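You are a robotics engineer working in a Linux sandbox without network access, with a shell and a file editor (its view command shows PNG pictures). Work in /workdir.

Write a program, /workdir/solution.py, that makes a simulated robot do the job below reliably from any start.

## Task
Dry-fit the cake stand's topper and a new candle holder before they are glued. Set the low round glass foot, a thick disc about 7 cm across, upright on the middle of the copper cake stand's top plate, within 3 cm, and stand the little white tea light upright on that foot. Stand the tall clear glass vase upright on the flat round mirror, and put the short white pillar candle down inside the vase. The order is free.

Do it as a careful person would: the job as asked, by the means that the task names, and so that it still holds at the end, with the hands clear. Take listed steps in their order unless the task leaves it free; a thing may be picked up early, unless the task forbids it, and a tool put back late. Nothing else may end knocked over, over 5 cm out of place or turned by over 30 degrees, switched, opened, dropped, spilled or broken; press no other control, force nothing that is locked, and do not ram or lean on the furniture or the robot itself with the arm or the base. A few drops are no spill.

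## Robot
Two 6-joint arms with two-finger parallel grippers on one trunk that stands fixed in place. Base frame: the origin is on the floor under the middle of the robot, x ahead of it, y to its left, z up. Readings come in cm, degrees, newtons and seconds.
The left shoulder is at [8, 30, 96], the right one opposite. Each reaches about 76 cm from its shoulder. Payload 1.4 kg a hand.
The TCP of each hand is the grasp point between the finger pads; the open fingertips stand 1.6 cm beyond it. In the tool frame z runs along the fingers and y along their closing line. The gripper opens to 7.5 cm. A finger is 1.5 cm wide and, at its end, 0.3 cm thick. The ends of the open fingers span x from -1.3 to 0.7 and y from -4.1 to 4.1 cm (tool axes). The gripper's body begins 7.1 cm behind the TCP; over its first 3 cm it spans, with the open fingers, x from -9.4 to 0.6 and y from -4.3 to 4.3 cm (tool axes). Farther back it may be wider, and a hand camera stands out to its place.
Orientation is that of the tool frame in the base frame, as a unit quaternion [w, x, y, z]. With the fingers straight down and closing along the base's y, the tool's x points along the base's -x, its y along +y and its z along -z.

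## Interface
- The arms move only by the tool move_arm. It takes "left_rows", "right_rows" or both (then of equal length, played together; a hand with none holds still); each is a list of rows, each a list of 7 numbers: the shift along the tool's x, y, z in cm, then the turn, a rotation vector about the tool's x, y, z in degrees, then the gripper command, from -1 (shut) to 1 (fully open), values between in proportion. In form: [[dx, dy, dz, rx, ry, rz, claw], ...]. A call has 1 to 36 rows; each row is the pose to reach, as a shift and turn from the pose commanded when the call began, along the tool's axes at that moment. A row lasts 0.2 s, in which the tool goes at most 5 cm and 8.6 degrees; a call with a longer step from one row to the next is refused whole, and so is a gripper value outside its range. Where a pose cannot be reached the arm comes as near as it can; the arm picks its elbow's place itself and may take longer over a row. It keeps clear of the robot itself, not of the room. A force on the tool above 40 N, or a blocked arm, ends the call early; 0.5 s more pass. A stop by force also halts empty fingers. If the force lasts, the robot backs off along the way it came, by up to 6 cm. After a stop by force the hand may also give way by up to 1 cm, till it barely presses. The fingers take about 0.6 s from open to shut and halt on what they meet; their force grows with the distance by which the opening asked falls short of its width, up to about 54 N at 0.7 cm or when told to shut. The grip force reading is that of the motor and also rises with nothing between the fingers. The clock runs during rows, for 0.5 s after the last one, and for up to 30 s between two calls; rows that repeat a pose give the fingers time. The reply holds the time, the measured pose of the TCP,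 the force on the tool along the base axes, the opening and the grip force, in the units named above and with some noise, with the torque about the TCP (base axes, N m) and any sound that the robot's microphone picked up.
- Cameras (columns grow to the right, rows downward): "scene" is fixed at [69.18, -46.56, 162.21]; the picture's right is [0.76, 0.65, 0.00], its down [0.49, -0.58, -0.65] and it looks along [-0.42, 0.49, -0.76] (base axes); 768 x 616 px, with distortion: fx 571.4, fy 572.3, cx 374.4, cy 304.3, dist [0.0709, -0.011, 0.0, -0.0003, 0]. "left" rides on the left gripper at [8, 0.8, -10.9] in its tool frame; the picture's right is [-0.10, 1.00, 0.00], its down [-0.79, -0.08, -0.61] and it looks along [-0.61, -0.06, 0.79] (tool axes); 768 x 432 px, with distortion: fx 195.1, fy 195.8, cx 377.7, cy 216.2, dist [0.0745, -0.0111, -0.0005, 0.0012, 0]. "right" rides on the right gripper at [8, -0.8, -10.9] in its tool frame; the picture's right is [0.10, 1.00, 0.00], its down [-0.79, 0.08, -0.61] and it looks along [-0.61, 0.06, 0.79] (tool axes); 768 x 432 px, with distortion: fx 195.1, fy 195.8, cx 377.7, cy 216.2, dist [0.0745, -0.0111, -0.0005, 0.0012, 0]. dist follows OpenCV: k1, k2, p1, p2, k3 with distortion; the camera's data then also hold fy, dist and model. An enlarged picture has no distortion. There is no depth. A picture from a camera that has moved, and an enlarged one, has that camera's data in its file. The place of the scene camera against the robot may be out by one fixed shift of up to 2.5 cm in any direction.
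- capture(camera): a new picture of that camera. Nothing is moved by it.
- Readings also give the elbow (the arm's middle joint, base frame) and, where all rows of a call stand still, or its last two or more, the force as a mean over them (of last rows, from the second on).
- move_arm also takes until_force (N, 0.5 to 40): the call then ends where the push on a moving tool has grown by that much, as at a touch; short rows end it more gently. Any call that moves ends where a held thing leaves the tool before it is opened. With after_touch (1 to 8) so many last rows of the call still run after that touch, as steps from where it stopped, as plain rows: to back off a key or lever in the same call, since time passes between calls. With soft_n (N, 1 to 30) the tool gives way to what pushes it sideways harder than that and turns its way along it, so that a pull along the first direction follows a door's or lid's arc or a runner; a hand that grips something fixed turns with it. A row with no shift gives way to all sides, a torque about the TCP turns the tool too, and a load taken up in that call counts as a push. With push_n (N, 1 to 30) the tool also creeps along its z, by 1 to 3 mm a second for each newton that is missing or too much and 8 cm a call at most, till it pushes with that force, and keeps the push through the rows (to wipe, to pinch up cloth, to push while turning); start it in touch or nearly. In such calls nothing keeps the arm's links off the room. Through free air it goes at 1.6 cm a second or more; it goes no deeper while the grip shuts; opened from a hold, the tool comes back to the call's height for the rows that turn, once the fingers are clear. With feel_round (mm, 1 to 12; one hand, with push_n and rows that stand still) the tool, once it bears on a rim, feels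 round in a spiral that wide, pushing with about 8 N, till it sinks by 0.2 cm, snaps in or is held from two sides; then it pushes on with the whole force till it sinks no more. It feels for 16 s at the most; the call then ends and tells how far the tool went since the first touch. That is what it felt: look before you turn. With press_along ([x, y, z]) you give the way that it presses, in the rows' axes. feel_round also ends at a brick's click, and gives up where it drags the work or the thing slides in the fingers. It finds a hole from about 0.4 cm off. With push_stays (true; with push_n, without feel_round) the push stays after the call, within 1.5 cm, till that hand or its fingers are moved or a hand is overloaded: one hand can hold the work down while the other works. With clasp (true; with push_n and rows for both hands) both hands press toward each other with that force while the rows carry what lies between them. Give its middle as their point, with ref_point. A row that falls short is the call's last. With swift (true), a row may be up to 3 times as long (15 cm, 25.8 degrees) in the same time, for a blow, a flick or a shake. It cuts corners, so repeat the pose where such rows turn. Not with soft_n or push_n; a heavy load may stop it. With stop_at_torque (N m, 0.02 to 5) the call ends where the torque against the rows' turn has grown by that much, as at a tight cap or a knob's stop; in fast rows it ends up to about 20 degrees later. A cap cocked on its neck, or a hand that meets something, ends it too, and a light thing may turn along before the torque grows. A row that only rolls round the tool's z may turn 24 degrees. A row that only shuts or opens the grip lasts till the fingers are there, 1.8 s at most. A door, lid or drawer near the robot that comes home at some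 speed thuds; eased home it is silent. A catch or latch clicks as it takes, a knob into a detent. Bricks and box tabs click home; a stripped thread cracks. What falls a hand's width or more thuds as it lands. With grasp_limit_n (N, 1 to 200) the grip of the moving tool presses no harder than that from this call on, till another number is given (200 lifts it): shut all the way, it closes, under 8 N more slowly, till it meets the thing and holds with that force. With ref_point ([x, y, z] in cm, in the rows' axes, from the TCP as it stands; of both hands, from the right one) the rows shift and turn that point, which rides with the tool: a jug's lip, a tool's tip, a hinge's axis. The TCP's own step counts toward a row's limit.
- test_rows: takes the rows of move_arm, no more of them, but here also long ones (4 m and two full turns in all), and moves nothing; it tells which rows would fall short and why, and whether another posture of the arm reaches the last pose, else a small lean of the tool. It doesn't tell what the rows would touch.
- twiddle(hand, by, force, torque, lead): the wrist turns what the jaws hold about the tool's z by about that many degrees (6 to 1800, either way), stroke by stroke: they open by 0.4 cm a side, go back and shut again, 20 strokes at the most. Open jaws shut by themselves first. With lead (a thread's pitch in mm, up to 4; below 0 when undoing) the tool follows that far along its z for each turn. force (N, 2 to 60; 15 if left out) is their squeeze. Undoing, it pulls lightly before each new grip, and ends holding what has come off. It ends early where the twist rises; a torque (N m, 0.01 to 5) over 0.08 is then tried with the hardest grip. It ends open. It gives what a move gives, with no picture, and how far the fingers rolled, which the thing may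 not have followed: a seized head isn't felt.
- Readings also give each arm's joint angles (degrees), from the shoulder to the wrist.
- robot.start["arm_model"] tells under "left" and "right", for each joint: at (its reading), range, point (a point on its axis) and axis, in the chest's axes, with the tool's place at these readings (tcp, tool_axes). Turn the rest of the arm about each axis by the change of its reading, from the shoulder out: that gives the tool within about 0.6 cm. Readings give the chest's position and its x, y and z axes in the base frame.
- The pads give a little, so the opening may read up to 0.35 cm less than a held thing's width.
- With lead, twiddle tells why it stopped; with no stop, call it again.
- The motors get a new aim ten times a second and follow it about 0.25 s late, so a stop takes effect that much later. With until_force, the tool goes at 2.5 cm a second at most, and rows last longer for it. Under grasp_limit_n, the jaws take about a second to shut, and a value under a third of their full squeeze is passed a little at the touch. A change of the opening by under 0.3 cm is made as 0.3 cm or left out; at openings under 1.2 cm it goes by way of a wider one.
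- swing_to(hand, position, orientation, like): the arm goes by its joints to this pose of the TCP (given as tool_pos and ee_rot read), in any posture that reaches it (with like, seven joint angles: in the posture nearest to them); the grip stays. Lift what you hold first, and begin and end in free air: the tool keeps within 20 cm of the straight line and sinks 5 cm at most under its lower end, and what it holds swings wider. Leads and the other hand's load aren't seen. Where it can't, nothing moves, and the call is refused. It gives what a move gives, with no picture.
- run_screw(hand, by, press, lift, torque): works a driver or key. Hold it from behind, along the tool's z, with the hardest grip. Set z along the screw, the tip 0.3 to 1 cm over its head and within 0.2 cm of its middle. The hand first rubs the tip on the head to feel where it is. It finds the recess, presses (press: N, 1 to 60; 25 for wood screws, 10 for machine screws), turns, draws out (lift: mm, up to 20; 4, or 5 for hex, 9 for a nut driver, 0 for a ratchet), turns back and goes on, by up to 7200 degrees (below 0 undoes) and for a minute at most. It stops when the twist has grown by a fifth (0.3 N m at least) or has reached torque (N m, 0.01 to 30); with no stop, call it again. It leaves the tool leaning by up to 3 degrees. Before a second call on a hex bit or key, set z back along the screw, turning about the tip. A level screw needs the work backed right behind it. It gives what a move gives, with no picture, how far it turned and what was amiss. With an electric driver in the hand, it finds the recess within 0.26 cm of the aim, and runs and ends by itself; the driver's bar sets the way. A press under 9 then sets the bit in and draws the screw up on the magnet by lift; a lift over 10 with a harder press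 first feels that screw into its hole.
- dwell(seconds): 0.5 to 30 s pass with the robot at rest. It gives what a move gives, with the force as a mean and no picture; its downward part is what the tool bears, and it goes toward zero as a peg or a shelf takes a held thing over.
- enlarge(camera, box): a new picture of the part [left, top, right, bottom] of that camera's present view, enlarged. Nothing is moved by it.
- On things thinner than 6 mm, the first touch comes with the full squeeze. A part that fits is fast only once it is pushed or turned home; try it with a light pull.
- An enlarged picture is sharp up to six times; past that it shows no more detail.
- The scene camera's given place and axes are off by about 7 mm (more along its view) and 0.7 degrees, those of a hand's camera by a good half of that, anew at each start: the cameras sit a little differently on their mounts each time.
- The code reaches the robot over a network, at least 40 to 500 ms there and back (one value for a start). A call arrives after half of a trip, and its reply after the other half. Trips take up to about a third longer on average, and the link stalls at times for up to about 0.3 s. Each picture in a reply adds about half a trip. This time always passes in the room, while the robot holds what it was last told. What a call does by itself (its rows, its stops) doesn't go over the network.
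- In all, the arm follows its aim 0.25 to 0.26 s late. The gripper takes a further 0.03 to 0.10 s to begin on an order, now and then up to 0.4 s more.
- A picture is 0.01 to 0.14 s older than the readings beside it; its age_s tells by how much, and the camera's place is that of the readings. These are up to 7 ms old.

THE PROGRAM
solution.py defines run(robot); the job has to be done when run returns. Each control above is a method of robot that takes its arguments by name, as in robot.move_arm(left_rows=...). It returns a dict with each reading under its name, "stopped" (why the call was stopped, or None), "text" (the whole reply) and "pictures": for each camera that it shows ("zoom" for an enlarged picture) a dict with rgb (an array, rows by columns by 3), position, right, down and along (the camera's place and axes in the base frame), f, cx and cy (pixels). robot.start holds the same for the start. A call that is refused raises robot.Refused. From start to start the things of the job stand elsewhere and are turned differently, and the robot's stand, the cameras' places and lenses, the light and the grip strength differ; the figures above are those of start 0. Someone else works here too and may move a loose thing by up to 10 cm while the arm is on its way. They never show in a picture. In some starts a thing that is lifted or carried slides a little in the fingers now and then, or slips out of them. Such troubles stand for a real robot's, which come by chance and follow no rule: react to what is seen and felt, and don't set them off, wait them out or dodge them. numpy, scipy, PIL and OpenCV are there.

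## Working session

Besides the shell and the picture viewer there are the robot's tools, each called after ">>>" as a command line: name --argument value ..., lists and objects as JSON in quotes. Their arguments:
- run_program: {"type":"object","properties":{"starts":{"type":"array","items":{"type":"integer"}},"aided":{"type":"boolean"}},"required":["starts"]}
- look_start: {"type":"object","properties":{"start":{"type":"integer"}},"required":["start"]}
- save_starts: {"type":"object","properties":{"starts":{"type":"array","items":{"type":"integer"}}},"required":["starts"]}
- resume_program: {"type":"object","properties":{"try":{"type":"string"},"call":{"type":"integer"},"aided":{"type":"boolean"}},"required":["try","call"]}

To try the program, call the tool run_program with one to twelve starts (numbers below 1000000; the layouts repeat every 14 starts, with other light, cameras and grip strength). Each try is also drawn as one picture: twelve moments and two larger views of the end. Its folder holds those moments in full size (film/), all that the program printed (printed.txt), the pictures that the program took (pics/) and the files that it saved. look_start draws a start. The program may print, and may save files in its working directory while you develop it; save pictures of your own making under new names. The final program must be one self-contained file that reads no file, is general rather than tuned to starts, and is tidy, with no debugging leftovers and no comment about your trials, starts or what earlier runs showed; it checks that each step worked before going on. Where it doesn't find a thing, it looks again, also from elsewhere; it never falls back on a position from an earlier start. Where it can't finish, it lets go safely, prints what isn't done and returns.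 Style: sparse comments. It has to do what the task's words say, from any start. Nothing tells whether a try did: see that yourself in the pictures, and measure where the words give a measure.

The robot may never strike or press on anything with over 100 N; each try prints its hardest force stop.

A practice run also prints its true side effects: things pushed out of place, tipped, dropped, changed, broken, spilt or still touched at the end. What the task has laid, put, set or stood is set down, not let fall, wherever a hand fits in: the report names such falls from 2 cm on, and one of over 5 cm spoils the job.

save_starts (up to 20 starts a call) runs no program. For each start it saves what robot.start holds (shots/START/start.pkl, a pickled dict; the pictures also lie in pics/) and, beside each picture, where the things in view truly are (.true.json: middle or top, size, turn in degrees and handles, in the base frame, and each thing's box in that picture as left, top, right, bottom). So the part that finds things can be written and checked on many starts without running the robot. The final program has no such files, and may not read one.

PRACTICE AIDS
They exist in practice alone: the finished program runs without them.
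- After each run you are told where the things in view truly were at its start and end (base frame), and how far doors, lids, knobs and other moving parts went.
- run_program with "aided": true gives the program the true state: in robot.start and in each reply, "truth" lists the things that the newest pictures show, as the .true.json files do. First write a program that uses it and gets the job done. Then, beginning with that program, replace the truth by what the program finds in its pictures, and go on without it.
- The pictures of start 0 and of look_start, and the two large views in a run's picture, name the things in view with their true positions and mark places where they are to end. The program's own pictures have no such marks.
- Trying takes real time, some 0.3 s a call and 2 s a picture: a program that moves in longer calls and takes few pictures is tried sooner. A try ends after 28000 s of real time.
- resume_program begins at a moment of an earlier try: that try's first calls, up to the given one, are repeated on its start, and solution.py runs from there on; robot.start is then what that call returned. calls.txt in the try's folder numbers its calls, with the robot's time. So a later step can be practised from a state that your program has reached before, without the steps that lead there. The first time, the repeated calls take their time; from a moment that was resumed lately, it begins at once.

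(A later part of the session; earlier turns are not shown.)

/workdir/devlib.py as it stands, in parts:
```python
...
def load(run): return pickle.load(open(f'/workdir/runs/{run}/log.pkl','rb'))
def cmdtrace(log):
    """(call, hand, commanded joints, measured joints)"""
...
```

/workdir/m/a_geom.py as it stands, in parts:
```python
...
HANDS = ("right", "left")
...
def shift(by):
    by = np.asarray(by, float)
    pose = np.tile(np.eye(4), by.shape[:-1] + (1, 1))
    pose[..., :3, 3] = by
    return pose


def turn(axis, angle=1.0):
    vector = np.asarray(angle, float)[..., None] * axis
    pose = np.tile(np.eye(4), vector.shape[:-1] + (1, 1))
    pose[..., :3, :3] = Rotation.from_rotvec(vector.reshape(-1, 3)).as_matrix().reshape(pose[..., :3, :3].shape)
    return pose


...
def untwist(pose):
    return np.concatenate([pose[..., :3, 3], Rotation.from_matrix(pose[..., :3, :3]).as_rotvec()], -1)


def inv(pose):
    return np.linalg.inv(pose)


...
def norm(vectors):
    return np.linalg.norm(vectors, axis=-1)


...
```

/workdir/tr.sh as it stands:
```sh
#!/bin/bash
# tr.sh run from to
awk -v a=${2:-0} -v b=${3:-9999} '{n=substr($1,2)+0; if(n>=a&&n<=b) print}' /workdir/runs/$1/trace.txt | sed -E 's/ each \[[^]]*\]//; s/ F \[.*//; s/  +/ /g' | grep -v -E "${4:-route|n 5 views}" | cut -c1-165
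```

View /workdir/runs/059_start124/film.png

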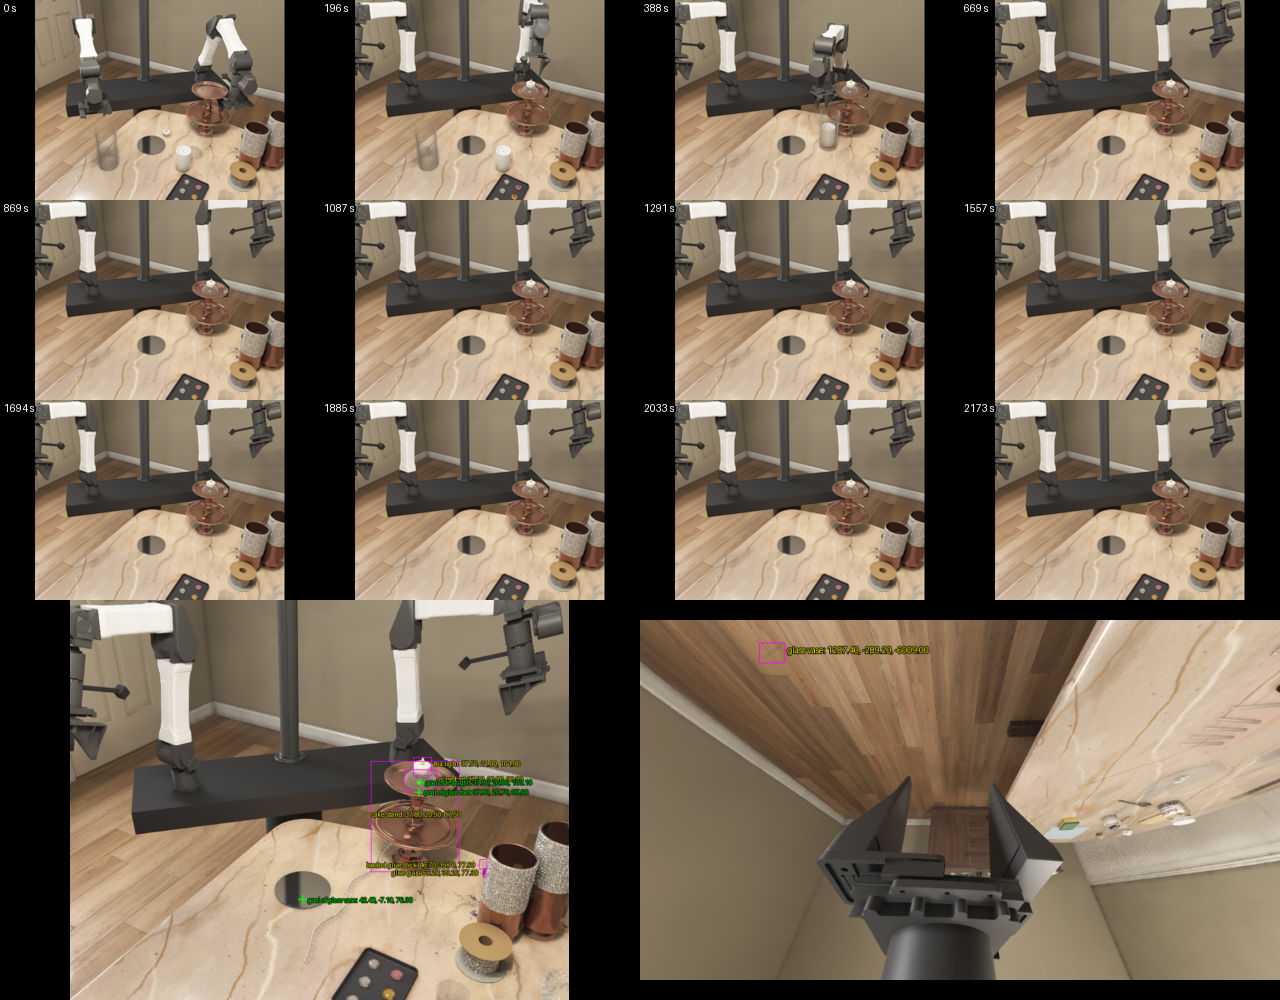

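```bash
cd /workdir && ./tr.sh 059_start124 206 232 "n 5 views|n 75" | cut -c1-140 | sed 's/ true None None//'; python3 - <<'E'
import pickle,numpy as np
log,_=pickle.load(open('/workdir/runs/059_start124/log.pkl','rb'))
for i in range(223,234):
    n,k,r=log[i]
    if n=='move_arm':
        print(i,len(k.get('left_rows',[])),r.get('time'),r['left_tool_pos'],r.get('left_grip_width'),r['left_grip_force'],r['left_wrist_force'],r['left_joint angles'],r['stopped'])
print(log[229][2]['text'][-600:])
E
```

```text
[206] sight vase n 16 views 2 fit 0.32 [42.54 -7.67 76.3 ]
[206] MOVE pillar candle left cost 0.9 pitch 35 head -10 
[206] route right gaps 2.2 2.2 11.2
[208] fingers (7.5,) 7.49 0.0 moved [-0. 0.05 0.07] 
[208] route left gaps 11.2 2.3 2.3
[209] settle err [-0.08 0.04 -0.07] rot 0.2
[210] tie 142 [ 0.19 0.49 -0.02]
[213] sight pillar candle n 16 views 2 fit 0.54 [58.9 1.22 76. ]
[213] aim pillar candle True [-0.08 0.05 -0. ]
[214] glide err [-0.06 -0.02 0.3 ] z 87.9
[215] settle err [-0.04 -0.03 0.04] rot 0.4
[216] glide err [-0.01 -0.09 0.22] z 84.8
[216] settle err [-0.01 -0.09 0.22] rot 0.4
[217] fingers (0, 200) 5.4 57.2 moved [ 0.06 0.08 -0.13] 
[218] glide err [-0.7 0.45 -1.47] z 87.9
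[220] settle err [-0. 0.02 -0.22] rot 0.2
[220] route left gaps 3.3 2.8 2.8
[221] settle err [-0.01 0.18 0.18] rot 0.4
[222] tie 125 [-0.16 -0.21 -0.11]
[225] hold pillar candle [-0.12 -0.18 0.06] [0.39 0.44] at [42.34 -7.8 97.24] tilt 0.7 w 5.4
[225] sight vase n 16 views 2 fit 0.27 [42.42 -7.6 76.3 ]
[225] aim vase True [ 0. -0. -0.]
[226] glide err [-0.16 0.11 -0.01] z 104.9
[226] settle err [-0.16 0.11 -0.01] rot 0.5
[227] glide err [-0.17 0.09 -0.07] z 100.5
[228] glide err [-0.12 0.04 0.14] z 95.0
[229] TROUBLE the left arm was stopped | None 294.4
[230] fingers (7.5,) 7.44 0.0 moved [-0.19 0.1 -0.02] 
[231] route left gaps 2.9 2.9 11.2
226 6 283.1 [41.83, -5.91, 104.87] 5.4 56.5 [3.9, -3.7, 1.4] [45.8, 36.1, 0.0, 44.7, 64.8, 93.4, 4.5] None
227 9 285.6 [41.83, -5.95, 100.41] 5.4 56.7 [6.0, -6.0, 1.2] [45.8, 31.7, 0.0, 62.4, 51.4, 93.4, 4.5] None
228 10 288.3 [41.9, -6.02, 95.13] 5.4 56.9 [2.9, -2.6, -1.1] [45.8, 30.9, 0.0, 75.9, 38.4, 93.5, 4.6] None
229 2 294.4 [41.86, -5.92, 95.05] 5.83 0.0 [1.6, -1.4, 0.7] [45.9, 30.9, 0.0, 75.9, 38.6, 93.7, 4.5] None
230 0 295.7 [41.86, -5.92, 95.05] 5.83 0.0 [1.1, -2.2, 1.4] [45.9, 30.9, 0.0, 75.9, 38.6, 93.7, 4.5] None
231 10 298.4 [41.67, -5.6, 98.72] 5.83 0.0 [-9.5, 9.0, -11.8] [45.7, 34.4, 0.0, 60.6, 54.2, 93.3, 4.5] None
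232 30 305.1 [22.91, 49.42, 108.06] 6.22 0.0 [2.8, 2.6, 3.0] [-49.5, -6.7, 0.0, 87.1, 80.6, 89.5, 1.2] None
233 2 306.4 [22.81, 49.39, 108.04] 7.49 0.1 [1.9, 0.6, 1.2] [-49.5, -6.7, 0.0, 87.1, 80.8, 89.5, 1.2] None
m can: row 1 (row 1: the arm can't take that pose from this posture; short by 0.0 cm and 3.0 degrees)
right_tool_pos: [23.52, -49.64, 106.94]
right_ee_rot: [0.184, 0.446, 0.874, -0.055]
right_wrist_force: [-0.1, -0.8, 1.7]
right_mean force: [1.16, -1.12, 0.8]
right_ft_torque: [-0.04, -0.05, 0.02]
right_grip_width: 3.43
right_grip_force: 0.0
right_joint angles: [-50.5, -9.2, 0.0, 92.6, 74.7, 87.4, 4.0]
right_elbow: [4.6, -28.3, 122.09]
left joints allow a turn about the tool's z of: [120.0, -110.0]
chest position: [0.0, 0.01, 96.0]
chest axes: [[1.0, 0.0, 0.0], [0.0, 1.0, 0.0], [0.0, 0.0, 1.0]]
```

```bash
cd /workdir && python3 - <<'E'
import pickle,numpy as np,glob
log,_=pickle.load(open('/workdir/runs/059_start124/log.pkl','rb'))
print(log[229][1]); print(log[229][2]['text'][:900])
print(log[230][1]); print(log[230][2]['text'][-500:])
for f in sorted(glob.glob('runs/0[2-5]*/log.pkl')):
    log,_=pickle.load(open(f,'rb'))
    for i,(n,k,r) in enumerate(log):
        t=r.get('text','')
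        if 'out of reach' in t: print(f[5:-8],i,[l for l in t.split('\n') if 'out of reach' in l][0][:170])
E
```

```text
{'left_rows': [[0.0, -7.105427357601002e-15, 7.105427357601002e-15, -9.41048652807649e-16, -9.19959150176274e-16, 2.151012121879678e-15, 0.6666666666666667], [0.0, -7.105427357601002e-15, 7.105427357601002e-15, -9.41048652807649e-16, -9.19959150176274e-16, 2.151012121879678e-15, 0.6666666666666667]], 'grasp_limit_n': 200}
time: 294.4
left_tool_pos: [41.86, -5.92, 95.05]
left_ee_rot: [0.282, 0.328, 0.896, -0.098]
left_wrist_force: [1.6, -1.4, 0.7]
left_mean force: [1.65, -1.71, 0.98]
left_ft_torque: [0.0, 0.11, -0.01]
left_grip_width: 5.83
left_grip_force: 0.0
left_joint angles: [45.9, 30.9, 0.0, 75.9, 38.6, 93.7, 4.5]
left_elbow: [16.8, 18.79, 118.71]
left hand out of reach, approached as far as the arm can: row 1 (row 1: the arm can't take that pose from this posture; short by 0.0 cm and 3.0 degrees)
right_tool_pos: [23.52, -49.64, 106.94]
right_ee_rot: [0.184, 0.446, 0.874, -0.055]
right_wrist_force: [-0.1, -0.8, 1.7]
right_mean force: [1.16, -1.12, 0.8]
right_ft_torque: [-0.04, -0.05, 0.02]
right_grip_width: 3.43
right_grip_force: 0.0
right_joint angles: [-50.5, -9.2, 0.0, 92.6, 74.7, 87.4, 4.0]
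right_elbow: [4.6, -28.3, 122.09]
left joints allow a turn about the tool's z of: [120.0, -110.0]
chest posi
{'right_rows': [[-1.4210854715202004e-14, 3.9968028886505635e-15, 0.0, -1.232537561652593e-15, -9.552188538201082e-16, -2.3460061236572924e-15, 1.0], [-1.4210854715202004e-14, 3.9968028886505635e-15, 0.0, -1.232537561652593e-15, -9.552188538201082e-16, -2.3460061236572924e-15, 1.0]], 'grasp_limit_n': 200}
]
right_tool_pos: [23.46, -49.57, 106.96]
right_ee_rot: [0.183, 0.447, 0.874, -0.055]
right_wrist_force: [1.9, 0.2, 0.9]
right_mean force: [1.84, -1.05, 1.69]
right_ft_torque: [-0.04, -0.01, 0.02]
right_grip_width: 7.44
right_grip_force: 0.0
right_joint angles: [-50.6, -9.4, 0.0, 92.7, 74.7, 87.4, 4.0]
right_elbow: [4.52, -28.2, 122.0]
right joints allow a turn about the tool's z of: [120.0, -130.0]
chest position: [0.0, 0.01, 96.0]
chest axes: [[1.0, 0.0, 0.0], [0.0, 1.0, 0.0], [0.0, 0.0, 1.0]]
024_start9 83 left hand out of reach, approached as far as the arm can: row 11 (row 11: joint 4 at its end (1 is at the shoulder); short by 0.7 cm and 1.0 degrees)
024_start9 84 left hand out of reach, approached as far as the arm can: row 1 (row 1: the arm can't take that pose from this posture; short by 3.1 cm and 3.0 degrees)
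024_start9 85 left hand out of reach, approached as far as the arm can: row 2 (row 2: joint 4 at its end (1 is at the shoulder); short by 1.0 cm and 1.0 degrees)
024_start9 87 left hand out of reach, approached as far as the arm can: row 17 (row 17: joint 4 at its end (1 is at the shoulder); short by 1.6 cm and 5.0 degrees)
024_start9 88 left hand out of reach, approached as far as the arm can: row 3 (row 3: joint 4 at its end (1 is at the shoulder); short by 1.0 cm and 5.0 degrees)
059_start124 229 left hand out of reach, approached as far as the arm can: row 1 (row 1: the arm can't take that pose from this posture; short by 0.0 cm and 3.0 degrees)
059_start124 316 left hand out of reach, approached as far as the arm can: row 9 (row 9: joint 4 at its end (1 is at the shoulder); short by 0.5 cm and 0.0 degrees)
```

```bash
cd /workdir && ./tr.sh 059_start124 293 415 "n 5 views|n 75|tie|sight (cake|mirror|glass|tea)" | cut -c1-130 | sed 's/ true None None//'; python3 - <<'E'
from devlib import *
log,_=load('059_start124')
for i,h,c,m,p,r in cmdtrace(log):
    if h=='left' and (226<=i<=236 or 308<=i<=320 or 400<=i<=413): print(i,c-m,r['left_tool_pos'],r['left_grip_width'],r['left_wrist_force'],'HEARD' if 'heard' in r['text'] else '')
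E
```

```text
[294] MOVE vase left cost 0.2 pitch 20 head -0 
[295] fingers (3.4,) 3.41 0.1 moved [0.02 0.13 0.09] 
[295] route left gaps 11.2 2.0 2.0
[298] settle err [-0.05 -0.03 -0.15] rot 2.2
[302] sight vase n 16 views 2 fit 0.33 [46.66 7.93 76. ]
[302] aim vase True [0. 0. 0.]
[303] glide err [-0.46 0.27 -0.2 ] z 96.2
[305] settle err [-0.04 0.01 0.09] rot 0.4
[306] glide err [-0.42 0.32 -0.47] z 92.2
[308] settle err [ 0.11 -0.01 0.23] rot 0.7
[309] fingers (0, 200) 0.55 58.2 moved [-0.05 -0.22 -0.13] 
[310] glide err [-0.21 -0.14 -2. ] z 94.7
[312] settle err [-0.1 -0.03 -0.1 ] rot 0.6
[312] TROUBLE there is no free way for the left arm | None 406.0
[313] fingers (7.5,) 7.44 0.2 moved [-0.2 0.09 -0.08] 
[314] glide err [-0.13 -0.43 0.48] z 91.9
[315] fingers (3.4,) 3.43 0.1 moved [-0.04 0.08 -0.05] 
[316] TROUBLE the left arm was stopped | None 415.8
[317] fingers (7.5,) 7.44 0.0 moved [0. 0.01 0. ] 
[318] route left gaps 3.6 3.5 11.2
[320] fingers (7.5,) 7.44 0.0 moved [0. 0. 0.] 
[320] route right gaps 11.2 11.2 11.3
[326] route right gaps 11.3 10.8 10.8
[332] route right gaps 10.8 10.7 10.7
[338] route right gaps 10.8 7.6 7.6
[344] route right gaps 7.6 7.6 11.2
[345] route left gaps 11.2 3.6 7.4
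[351] route left gaps 7.5 7.4 11.2
[357] route left gaps 11.2 8.5 8.5
[363] route left gaps 8.6 6.3 6.3
[369] route left gaps 6.2 5.5 11.2
[377] sight vase n 16 views 9 fit 0.14 [46.07 7.54 76. ]
[379] sight vase n 16 views 1 fit 0.29 [45.52 7.49 76. ]
[379] sight pillar candle n 16 views 9 fit 0.32 [45.03 7.59 76.9 ]
[381] MOVE vase left cost 0.6 pitch 25 head -10 
[382] fingers (3.4,) 3.43 0.0 moved [0. 0.03 0.03] 
[382] route left gaps 11.2 2.0 2.0
[384] settle err [ 0.07 -0.07 0.13] rot 0.5
[388] sight vase n 16 views 2 fit 0.22 [45.38 7.62 76. ]
[388] aim vase True [ 0. -0. -0.]
[389] glide err [ 0.01 -0.13 0.07] z 96.1
[389] settle err [ 0.01 -0.13 0.07] rot 0.3
[390] glide err [ 0.01 -0.19 0.22] z 92.1
[391] settle err [ 0.01 -0.02 0.01] rot 0.2
[392] fingers (0, 200) 0.58 57.9 moved [ 0.2 -0.2 -0.16] 
[393] glide err [-0.48 -0.1 -1.82] z 94.4
[395] settle err [-0.24 0.08 -0.16] rot 1.1
[395] route left gaps -0.6 -0.6 3.8
[408] TROUBLE the vase sits too loosely to be carried | None 526.5
[409] fingers (7.5,) 7.44 0.0 moved [-0.22 0.07 -0.08] 
[410] glide err [-0.49 0.86 1.81] z 91.2
[411] fingers (3.4,) 3.43 0.2 moved [-0.01 -0.11 0.13] 
[412] glide err [-0.03 0.02 0.1 ] z 98.5
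[412] LETGO None
[412] route left gaps 2.9 2.9 11.2
[414] fingers (7.5,) 7.49 0.1 moved [-0.01 0. -0.02] 
[414] route right gaps 11.2 11.0 11.1
226 [-0.13 -1.57 -0.08 -2.02 -0.22  0.13] [41.83, -5.91, 104.87] 5.4 [3.9, -3.7, 1.4] 
227 [-0.06 -1.4  -0.55 -1.62 -0.18  0.1 ] [41.83, -5.95, 100.41] 5.4 [6.0, -6.0, 1.2] 
228 [ 0.   -0.97 -0.21 -1.74 -0.2   0.04] [41.9, -6.02, 95.13] 5.4 [2.9, -2.6, -1.1] 
229 [ 0.05 -0.96 -0.32 -1.89  0.08  0.01] [41.86, -5.92, 95.05] 5.83 [1.6, -1.4, 0.7] 
231 [-0.25 -5.41  5.61 -9.68 -0.56  0.05] [41.67, -5.6, 98.72] 5.83 [-9.5, 9.0, -11.8] 
232 [ 3.63 -2.57  8.67 -5.62  4.12  2.61] [22.91, 49.42, 108.06] 6.22 [2.8, 2.6, 3.0] 
233 [ 3.46 -2.52  8.61 -5.77  4.    2.41] [22.81, 49.39, 108.04] 7.49 [1.9, 0.6, 1.2] 
308 [ 0.02 -1.89  5.12 -5.37  0.61  0.04] [46.16, 4.94, 92.39] 3.41 [-3.3, 1.3, -0.7] 
309 [-0.03 -1.95  4.93 -4.99 -0.29 -0.01] [46.11, 4.72, 92.26] 0.55 [-5.2, 2.8, -0.4] 
310 [ 0.02 -4.84  5.49 -5.65 -0.47  0.08] [45.9, 4.58, 92.68] 0.53 [-5.2, 2.9, -8.5] 
311 [ 0.11 -7.05  6.79 -6.81 -1.27  0.23] [45.84, 4.55, 94.01] 0.53 [0.2, -0.3, -7.5] 
312 [ 0.23 -6.97  6.89 -7.15 -1.29  0.46] [46.0, 4.69, 94.56] 0.53 [12.3, -7.9, -1.9] 
314 [ 0.11 -4.23  5.91 -7.13 -0.34  0.26] [45.88, 4.26, 92.44] 0.53 [5.6, -4.2, 0.5] 
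315 [ 0.04 -4.31  5.96 -7.35 -0.37  0.33] [45.84, 4.34, 92.39] 3.43 [0.4, -0.7, -0.3] 
316 [-0.1  -5.69  9.34 -6.61  0.42 -0.05] [46.33, 3.98, 98.14] 3.43 [-1.0, 0.8, -1.5] 
318 [-0.01 -5.58  8.78 -6.33  0.12 -0.06] [46.16, 3.78, 99.27] 3.43 [-1.0, 0.8, -0.7] 
319 [ 2.67 -1.47  6.09 -4.72  3.02  1.53] [22.14, 49.58, 107.14] 3.43 [1.6, 0.5, 1.8] 
320 [ 2.67 -1.47  6.09 -4.72  3.02  1.53] [22.14, 49.58, 107.14] 7.44 [1.9, 2.1, 3.0] 
400 [-0.1  -4.08  1.84 -8.48 -0.5   0.9 ] [42.99, -12.01, 96.36] 0.58 [-3.8, 5.2, -7.5] 
401 [ 0.06 -4.22  1.61 -8.99 -0.34  1.24] [41.68, -15.87, 96.84] 0.58 [-10.7, 12.0, -10.6] 
402 [ -0.14  -5.54   3.88 -10.8   -0.29   1.02] [40.46, -19.59, 97.53] 0.58 [-10.0, 14.1, -10.4] 
403 [ -0.18  -6.11   4.76 -11.64  -0.42   1.05] [38.62, -23.2, 98.29] 0.58 [4.8, -5.6, -2.6] 
404 [ -0.31  -6.01   4.73 -12.47  -0.52   1.44] [36.36, -26.35, 99.18] 0.58 [-6.2, 10.5, -7.2] 
405 [ -0.32  -7.03   6.42 -14.29  -0.21   1.73] [33.84, -29.36, 99.8] 0.55 [-6.5, 12.0, -8.6] 
406 [ -0.25  -7.73   7.77 -14.88  -0.17   1.79] [30.97, -32.36, 100.89] 0.53 [4.3, -9.2, -2.0] 
407 [ -0.53  -7.95   6.15 -12.49  -1.34   1.67] [29.46, -29.07, 95.07] 0.53 [5.7, -9.6, -4.7] 
408 [ -0.4   -7.44   5.58 -10.32  -1.93   1.82] [28.83, -26.35, 93.28] 0.53 [6.6, -15.2, -4.9] 
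410 [-0.07 -1.33  5.48 -8.36 -1.18  0.82] [28.32, -25.5, 92.69] 0.53 [0.5, -0.7, 5.1] 
411 [-0.07 -1.04  5.06 -7.8  -1.37  0.77] [28.31, -25.61, 92.82] 3.43 [1.0, -1.5, 0.2] 
412 [-0.27 -4.01  6.11 -4.88 -1.06  0.39] [28.3, -25.5, 98.26] 3.43 [3.0, -7.5, 1.1] HEARD
413 [ 2.88 -1.48  5.81 -3.82  3.38  1.78] [22.25, 49.69, 107.04] 3.43 [2.9, 1.1, 2.3] 
```

```bash
cd /workdir && ./tr.sh 059_start124 280 381 "n 5 views|tie|route" | grep -E "sight" | cut -c1-130 | sed 's/ true None None//'; python3 - <<'E'
from devlib import *
log,_=load('059_start124')
for i,h,c,m,p,r in cmdtrace(log):
    if h=='left' and (394<=i<=400): print(i,m,r['left_tool_pos'],r['left_grip_width'],r['left_wrist_force'],'HEARD' if 'heard' in r['text'] else '')
print([l for l in log[412][2]['text'].split('\n') if 'heard' in l])
E
```

```text
[290] sight cake stand n 16 views 9 fit 0.19 [38.65 19.69 76. ]
[290] sight mirror n 16 views 9 fit 0.66 [42.56 -7.77 76. ]
[290] sight vase n 16 views 9 fit 0.05 [40. -8.06 76.3 ]
[292] sight vase n 16 views 1 fit 0.14 [45.28 -8.51 76.3 ]
[292] sight vase n 75 views 9 fit 0.26 [46.77 7.95 76. ]
[292] sight pillar candle n 75 views 9 fit 0.35 [46.02 7.98 76.9 ]
[292] sight glass foot n 16 views 9 fit 0.34 [38.59 20. 97.6 ]
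[292] sight tea light n 16 views 9 fit 0.26 [ 38.44 20.32 100.05]
[294] sight tea light n 16 views 1 fit 0.40 [ 37.97 20.17 100.05]
[302] sight vase n 16 views 2 fit 0.33 [46.66 7.93 76. ]
[377] sight cake stand n 16 views 9 fit 0.18 [38.81 20.13 76. ]
[377] sight mirror n 16 views 9 fit 0.70 [42.56 -7.77 76. ]
[377] sight vase n 16 views 9 fit 0.14 [46.07 7.54 76. ]
[379] sight vase n 16 views 1 fit 0.29 [45.52 7.49 76. ]
[379] sight pillar candle n 16 views 9 fit 0.32 [45.03 7.59 76.9 ]
[379] sight glass foot n 16 views 9 fit 0.37 [38.54 19.96 97.6 ]
[379] sight tea light n 16 views 9 fit 0.26 [ 38.22 20.37 100.05]
[381] sight tea light n 16 views 1 fit 0.39 [ 37.95 20.17 100.05]
394 [-35.    32.18  74.73  52.84  -9.12 -23.9 ] [44.03, 4.44, 92.95] 0.58 [0.5, -0.6, -7.6] 
395 [-34.99  31.19  74.01  53.5   -9.64 -23.57] [44.19, 4.55, 94.04] 0.58 [5.6, -4.4, -4.1] 
396 [-37.22  32.74  70.6   53.28  -8.15 -22.37] [44.11, 1.93, 94.65] 0.58 [-3.3, 1.6, -6.8] 
397 [-39.28  34.89  67.19  51.96  -6.6  -20.96] [44.28, -0.86, 94.93] 0.58 [-7.6, 5.2, -9.1] 
398 [-41.81  36.89  64.17  49.17  -4.23 -19.43] [44.16, -4.44, 95.33] 0.58 [-7.1, 5.7, -8.4] 
399 [-44.59  39.76  59.72  47.26  -2.05 -17.56] [43.75, -8.24, 95.75] 0.58 [-1.6, 0.9, -6.8] 
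400 [-47.34  42.61  55.01  45.56   0.22 -15.85] [42.99, -12.01, 96.36] 0.58 [-3.8, 5.2, -7.5] 
['heard: crash, thud']
```

```bash
cd /workdir && python3 - <<'E'
from devlib import *
from j_job import *
def rd(r,h):
    T=shift(r[h+'_tool_pos']); T[:3,:3]=Rotation.from_quat(np.roll(r[h+'_ee_rot'],-1)).as_matrix(); return T
for run,rng in (('059_start124',[208,209,228,229,231,232,233,258,264,270,315,316,318,319,320,345,351]),('024_start9',list(range(80,100)))):
  log,_=load(run); h='left'; b=np.array([6,30,96])
  a={'keep':rd(log[0][2],h),'reset':rd(log[0][2],h)}
  for i,(n,kw,r) in enumerate(log):
    if h+'_rows' in kw:
        w=np.array(kw[h+'_rows'][-1])
        for k in a: a[k]=a[k]@shift(w[:3])@turn(np.radians(w[3:6]))
        if i in rng: print(i,*[(k,(untwist(inv(rd(r,h))@a[k])*[1,1,1,57.3,57.3,57.3]).round(1).tolist()) for k in a],'OOR' if 'out of reach' in r['text'] else '')
        if r['stopped']: a['keep']=rd(r,h)
        if r['stopped'] or 'out of reach' in r['text']: a['reset']=rd(r,h)
E
```

```text
208 ('keep', [-0.0, -0.1, -0.0, -0.0, 0.1, -0.2]) ('reset', [-0.0, -0.1, -0.0, -0.0, 0.1, -0.2]) 
209 ('keep', [0.3, -0.2, 0.4, -0.3, 0.7, 0.1]) ('reset', [0.3, -0.2, 0.4, -0.3, 0.7, 0.1]) 
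228 ('keep', [-1.4, -0.0, -0.6, 0.0, -2.9, -0.1]) ('reset', [-1.4, -0.0, -0.6, 0.0, -2.9, -0.1]) 
229 ('keep', [-1.5, -0.0, -0.6, 0.3, -3.1, -0.2]) ('reset', [-1.5, -0.0, -0.6, 0.3, -3.1, -0.2]) OOR
231 ('keep', [-2.8, -0.2, -1.7, 0.3, -9.5, -0.3]) ('reset', [-1.6, -0.2, -0.8, 0.0, -6.3, -0.1]) 
232 ('keep', [1.3, 0.7, 2.4, 3.0, 0.3, -0.8]) ('reset', [0.7, 0.9, 0.8, -0.0, -0.1, 0.2]) 
233 ('keep', [1.2, 0.6, 2.4, 2.9, 0.2, -0.9]) ('reset', [0.6, 0.9, 0.8, -0.1, -0.2, 0.1]) 
315 ('keep', [-1.1, -0.4, -0.6, 2.7, -5.0, -0.6]) ('reset', [-0.1, 0.3, 0.2, 0.5, -2.8, 0.1]) 
316 ('keep', [-0.2, -0.3, -0.6, 1.9, -2.2, -0.4]) ('reset', [0.6, 0.2, 0.3, -0.3, -0.1, 0.3]) OOR
318 ('keep', [-0.3, -0.1, -0.7, 1.8, -2.5, -0.6]) ('reset', [-0.1, 0.1, -0.1, -0.2, -0.3, -0.1]) 
319 ('keep', [0.6, 0.5, 1.9, 2.1, -0.3, -1.0]) ('reset', [-0.1, 0.3, 0.1, -0.7, -0.4, -0.1]) 
320 ('keep', [0.6, 0.5, 1.9, 2.1, -0.3, -1.0]) ('reset', [-0.1, 0.3, 0.1, -0.7, -0.4, -0.1]) 
82 ('keep', [0.2, 0.0, -0.0, -0.1, 0.2, -0.1]) ('reset', [0.2, 0.0, -0.0, -0.1, 0.2, -0.1]) 
83 ('keep', [9.8, -19.3, 13.0, 7.8, 30.9, -14.9]) ('reset', [9.8, -19.3, 13.0, 7.8, 30.9, -14.9]) OOR
84 ('keep', [48.2, -16.6, 38.4, -26.0, 49.4, 0.3]) ('reset', [17.8, 15.0, 39.9, -37.7, 15.5, 3.2]) OOR
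85 ('keep', [55.0, 14.6, 0.3, -48.5, 73.2, 51.5]) ('reset', [27.9, 42.3, -3.3, -43.6, 17.3, 37.6]) OOR
86 ('keep', [45.5, 10.2, -10.1, -34.9, 68.0, 67.3]) ('reset', [0.1, -0.1, -0.0, 0.6, 0.1, 0.2]) 
87 ('keep', [22.5, -25.3, -45.0, 18.0, 69.9, -36.8]) ('reset', [-14.7, -8.9, -6.6, 32.1, -34.1, -38.6]) OOR
88 ('keep', [16.8, -8.9, -54.8, 31.1, 137.4, 0.3]) ('reset', [4.2, 7.9, -16.1, -16.2, 68.4, 8.4]) OOR
89 ('keep', [29.0, 7.8, -28.4, 12.1, 119.7, 72.7]) ('reset', [1.3, 0.2, 0.2, 0.4, 3.4, -6.2]) 
```

```bash
cd /workdir && cat > t33.py <<'E'
from devlib import *
from j_job import *
def rd(r,h):
    T=shift(r[h+'_tool_pos']); T[:3,:3]=Rotation.from_quat(np.roll(r[h+'_ee_rot'],-1)).as_matrix(); return T
out=[]
for f in sorted(glob.glob('runs/0[2-5]*/log.pkl')):
  if f<'runs/027': continue
  log,_=pickle.load(open(f,'rb'))
  for h in HANDS:
    a=rd(log[0][2],h); prev=log[0][2]
    for i,(n,kw,r) in enumerate(log):
      if h+'_rows' in kw:
        w=np.array(kw[h+'_rows'][-1]); a=a@shift(w[:3])@turn(np.radians(w[3:6]))
        if 'grasp_limit_n' in kw:
            e=untwist(inv(rd(prev,h))@a); e2=untwist(inv(rd(r,h))@a); ask=(w[6]+1)*3.75
            out.append((round(np.degrees(norm(e[3:])),1),round(np.degrees(norm(e2[3:])),1),round(norm(e[:3]),1),f[5:-8],i,round(ask,2),r[h+'_grip_width'],round(r['time']-tprev,1),'OOR' if 'out of reach' in r['text'] else ''))
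        if r['stopped'] or 'out of reach' in r['text']: a=rd(r,h)
        prev=r
      tprev=r.get('time',0) or tprev if i else 0
for o in sorted(out,reverse=True)[:14]: print(*o)
print('mouth')
for o in out:
    if 6.1<o[5]<6.4: print(*o)
E
python3 t33.py
```

```text
5.2 5.0 5.2 027_start8 391 2.0 2.0 1.4 
5.1 2.7 4.0 059_start119 126 3.26 3.25 1.5 
4.5 5.2 4.8 027_start8 389 0.0 0.0 4.4 
4.2 3.2 2.7 029_start3 379 6.27 6.22 1.2 
3.4 1.5 1.5 038_start7 356 6.18 6.23 1.2 
3.4 1.1 1.6 028_start7 487 6.2 6.25 1.0 
3.4 0.9 3.1 038_start7 204 3.4 3.42 1.1 
3.3 1.2 1.2 041_start7 248 6.26 6.31 1.0 
3.2 3.4 1.7 028_start3 299 5.8 5.83 1.2 
3.2 1.9 2.2 029_start3 380 4.6 4.62 1.2 
3.2 1.4 1.5 027_start7 610 6.2 6.14 1.1 
3.2 1.2 1.5 059_start119 341 6.23 6.29 1.6 
3.1 2.0 1.6 027_start8 149 6.25 6.2 1.1 
3.0 1.6 1.5 059_start120 258 6.24 6.18 1.3 
mouth
3.2 1.4 1.5 027_start7 610 6.2 6.14 1.1 
3.1 2.0 1.6 027_start8 149 6.25 6.2 1.1 
1.9 1.0 0.8 028_start11 251 6.19 6.14 1.3 
2.8 2.7 1.4 028_start3 392 6.26 5.51 5.7 
3.4 1.1 1.6 028_start7 487 6.2 6.25 1.0 
2.7 1.7 1.3 028_start8 155 6.25 6.2 1.3 
1.6 1.6 0.8 029_start3 374 6.26 5.53 5.8 
4.2 3.2 2.7 029_start3 379 6.27 6.22 1.2 
3.0 1.1 1.2 029_start7 293 6.23 6.18 1.0 
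2.5 1.2 1.1 038_start103 313 6.23 6.18 1.3 
3.4 1.5 1.5 038_start7 356 6.18 6.23 1.2 
2.7 1.2 1.3 041_start2 367 6.24 6.19 1.3 
0.0 0.2 0.0 041_start2 225 6.28 6.29 1.5 
3.3 1.2 1.2 041_start7 248 6.26 6.31 1.0 
2.5 1.1 1.0 047_start112 606 6.22 6.18 1.2 
2.1 1.2 1.1 047_start113 230 6.2 6.17 1.3 
2.4 1.1 0.9 047_start114 283 6.21 6.16 1.3 
1.2 1.2 0.6 047_start116 209 6.26 6.24 1.2 
2.7 0.4 1.3 047_start117 231 6.25 6.28 1.3 
2.6 1.5 1.3 047_start118 487 6.25 6.01 1.2 
2.5 1.0 1.1 054_start117 150 6.25 6.28 1.2 
3.0 1.5 1.4 058_start117 148 6.25 6.28 1.1 
3.2 1.2 1.5 059_start119 341 6.23 6.29 1.6 
3.0 1.6 1.5 059_start120 258 6.24 6.18 1.3 
1.3 0.8 0.6 059_start121 231 6.23 6.18 1.4 
2.1 1.2 0.9 059_start122 233 6.26 6.3 1.1 
1.7 2.9 0.8 059_start123 234 6.25 5.83 6.3 
2.9 3.2 1.5 059_start124 229 6.25 5.83 6.1 OOR
```

```bash
cd /workdir && python3 - <<'E'
from devlib import *
from j_job import *
import re
def rd(r,h):
    T=shift(r[h+'_tool_pos']); T[:3,:3]=Rotation.from_quat(np.roll(r[h+'_ee_rot'],-1)).as_matrix(); return T
log,_=load('059_start124'); h='left'
for mode in ('both','rot,pos','rot,both','rot,none'):
  a=rd(log[0][2],h); modes=(mode.split(',')*2)[:2]; out=[]
  for i,(n,kw,r) in enumerate(log[:400]):
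    if h+'_rows' in kw:
        w=np.array(kw[h+'_rows'][-1]); a=a@shift(w[:3])@turn(np.radians(w[3:6]))
        if i in (233,263,269,315,316,318,320,345,351): out.append(f"{i}:{(untwist(inv(rd(r,h))@a)*[1,1,1,57.3,57.3,57.3]).round(1).tolist()}".replace(' ',''))
        if 'out of reach' in r['text']:
            m=modes.pop(0); P=rd(r,h); a=a.copy()
            if m in('both','rot'): a[:3,:3]=P[:3,:3]
            if m in('both','pos'): a[:3,3]=P[:3,3]
  print(mode,*out)
E
```

```text
both 233:[0.6,0.9,0.8,-0.1,-0.2,0.1] 315:[-0.1,0.3,0.2,0.5,-2.8,0.1] 316:[0.6,0.2,0.3,-0.3,-0.1,0.3] 318:[-0.1,0.1,-0.1,-0.2,-0.3,-0.1] 320:[-0.1,0.3,0.1,-0.7,-0.4,-0.1]
rot,pos 233:[0.3,-0.0,-0.5,-0.1,-0.2,0.1] 315:[-1.1,-0.3,-0.9,0.5,-2.8,0.1] 316:[-0.4,-0.4,-0.8,-0.3,-0.1,0.3] 318:[-0.1,0.1,-0.1,-0.4,-0.4,0.2] 320:[-0.2,0.2,-0.1,-0.8,-0.7,0.1]
rot,both 233:[0.3,-0.0,-0.5,-0.1,-0.2,0.1] 315:[-1.1,-0.3,-0.9,0.5,-2.8,0.1] 316:[-0.4,-0.4,-0.8,-0.3,-0.1,0.3] 318:[-0.1,0.1,-0.1,-0.2,-0.3,-0.1] 320:[-0.1,0.3,0.1,-0.7,-0.4,-0.1]
rot,none 233:[0.3,-0.0,-0.5,-0.1,-0.2,0.1] 315:[-1.1,-0.3,-0.9,0.5,-2.8,0.1] 316:[-0.4,-0.4,-0.8,-0.3,-0.1,0.3] 318:[-0.5,-0.3,-0.9,-0.4,-0.4,0.2] 320:[-0.3,-0.2,-1.0,-0.8,-0.7,0.1]
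```

```bash
cd /workdir && python3 - <<'E'
from devlib import *
for run,a,b in (('059_start119',97,128),('059_start120',113,127)):
  log,_=load(run)
  for i,h,c,m,p,r in cmdtrace(log):
    if h=='right' and a<=i<=b: print(i,len(log[i][1]['right_rows']),r['time'],r['right_tool_pos'],r['right_grip_width'],r['right_wrist_force'],'HEARD' if 'heard' in r['text'] else '')
E
./tr.sh 059_start119 97 129 "n 5 views|n 75|tie" | cut -c1-130 | sed 's/ true None None//'; grep -E "sight (vase|mirror) n 16 views 9" runs/059_start119/trace.txt runs/059_start120/trace.txt | cut -c1-100
```

```text
97 7 129.1 [52.19, -22.95, 93.0] 0.57 [3.2, -0.4, -3.2] 
98 5 130.9 [52.96, -22.78, 93.61] 0.57 [2.0, 0.3, -3.9] 
99 1 131.8 [53.15, -22.66, 93.81] 0.57 [-1.8, 0.5, -8.3] 
100 3 133.2 [53.32, -20.03, 93.95] 0.57 [-10.9, -2.7, -8.5] 
101 2 134.3 [54.32, -16.19, 95.78] 0.26 [-2.8, -1.5, -0.9] 
102 2 135.5 [54.13, -12.77, 96.03] 0.23 [-7.0, -3.9, -1.6] 
103 3 136.8 [53.45, -7.76, 96.45] 0.26 [-7.2, -6.6, -1.1] 
104 4 138.4 [52.41, -4.1, 96.89] 0.31 [-5.5, -4.4, -0.9] 
105 6 140.3 [52.53, -2.66, 96.68] 0.31 [-3.9, -4.2, 4.2] 
106 6 142.3 [52.36, -2.32, 96.49] 0.34 [-7.1, -4.5, 4.5] 
107 6 144.3 [52.23, -2.57, 96.42] 0.34 [3.7, 2.4, 12.2] 
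119 7 151.9 [50.88, 0.63, 95.6] 0.34 [-0.1, 3.1, 12.0] 
120 6 153.9 [50.53, 0.6, 95.26] 0.34 [0.2, 7.6, 16.6] 
121 6 155.9 [52.64, -1.88, 95.8] 0.26 [3.8, 7.2, 20.1] 
122 6 157.8 [53.02, -9.51, 94.92] 0.26 [-1.9, -8.4, 22.5] 
123 4 159.4 [53.08, -11.21, 95.2] 0.26 [-1.8, -7.2, 13.8] 
124 3 160.7 [53.32, -11.17, 95.47] 0.26 [-6.8, -7.3, 2.4] 
125 6 162.7 [53.98, -10.86, 95.59] 0.26 [6.2, 1.6, 10.2] 
126 2 164.2 [53.53, -10.11, 93.79] 3.25 [0.1, -1.0, 3.2] 
127 14 167.8 [53.98, -10.8, 101.12] 3.25 [-5.7, -3.3, -3.1] 
128 21 172.7 [22.53, -50.19, 106.83] 3.25 [1.1, -2.7, 2.1] 
114 6 150.8 [62.2, -30.07, 95.3] 3.39 [-9.0, 0.2, -4.3] 
115 5 152.6 [62.43, -30.12, 95.9] 3.39 [2.3, -0.8, -1.4] 
116 9 155.1 [62.39, -30.08, 92.0] 3.39 [-2.5, -0.7, -1.3] 
117 1 156.1 [62.36, -30.08, 92.0] 3.39 [9.4, 0.6, 2.2] 
118 2 157.4 [62.32, -30.09, 91.95] 0.64 [-0.4, -0.5, 0.4] 
119 6 159.4 [61.23, -30.19, 92.46] 0.64 [-15.0, -0.1, -7.7] 
120 7 161.5 [62.14, -30.31, 93.44] 0.64 [-5.9, 0.2, -8.0] 
121 1 162.4 [62.49, -30.19, 94.44] 0.64 [12.9, 0.3, -0.8] 
122 3 163.8 [60.97, -26.94, 94.74] 0.58 [15.7, 0.2, -0.4] 
123 8 166.2 [59.89, -27.11, 92.01] 0.58 [5.1, 0.3, 7.3] 
124 2 168.3 [59.88, -27.25, 92.04] 3.36 [-0.5, 1.0, -1.0] 
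125 11 171.2 [59.72, -27.09, 97.52] 3.36 [-7.1, -0.5, -2.4] 
126 5 173.0 [59.82, -27.05, 98.49] 3.36 [-7.1, -2.0, -3.0] 
127 19 177.5 [22.6, -50.04, 106.91] 3.36 [1.4, -0.4, 2.1] 
[97] glide err [-0.92 -0.3 -1.18] z 94.4
[99] settle err [ 0.03 -0.02 -0.36] rot 0.5
[99] route right gaps 3.2 3.2 3.8
[107] settle err [1.03 0.99 2.12] rot 5.4
[111] hold vase [0. 0. 0.] [ 0. -0.03] at [52.3 2.46 80.98] tilt 6.1 w 0.34
[111] sight mirror n 16 views 2 fit 0.74 [49.38 1.58 76. ]
[118] sight pillar candle n 15 views 2 fit 0.53 [70.17 0.37 76. ]
[118] aim mirror True [ 0.03 0.12 -0. ]
[119] glide err [0.22 2.97 2.67] z 93.4
[122] TROUBLE the vase sits too loosely to be carried | None 157.8
[125] glide err [ 0.97 -1.35 3.85] z 92.1
[126] fingers (3.26,) 3.25 0.8 moved [-0.44 0.76 -1.8 ] 
[127] glide err [-0.07 0.03 0.02] z 101.4
[127] LETGO None
[127] route right gaps 5.2 5.2 11.2
[129] fingers (7.5,) 7.46 0.1 moved [0.01 0.02 0. ] 
runs/059_start119/trace.txt:[187]   sight mirror n 16 views 9 fit 0.74 [49.43  1.63 76.  ] each [0.7
runs/059_start119/trace.txt:[187]   sight vase n 16 views 9 fit 0.06 [ 56.53 -10.42  76.  ] each [-0
runs/059_start120/trace.txt:[186]   sight mirror n 16 views 9 fit 0.70 [45.88 -9.91 76.  ] each [0.8
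runs/059_start120/trace.txt:[186]   sight vase n 16 views 9 fit 0.32 [ 59.55 -22.07  76.  ] each [0.
```

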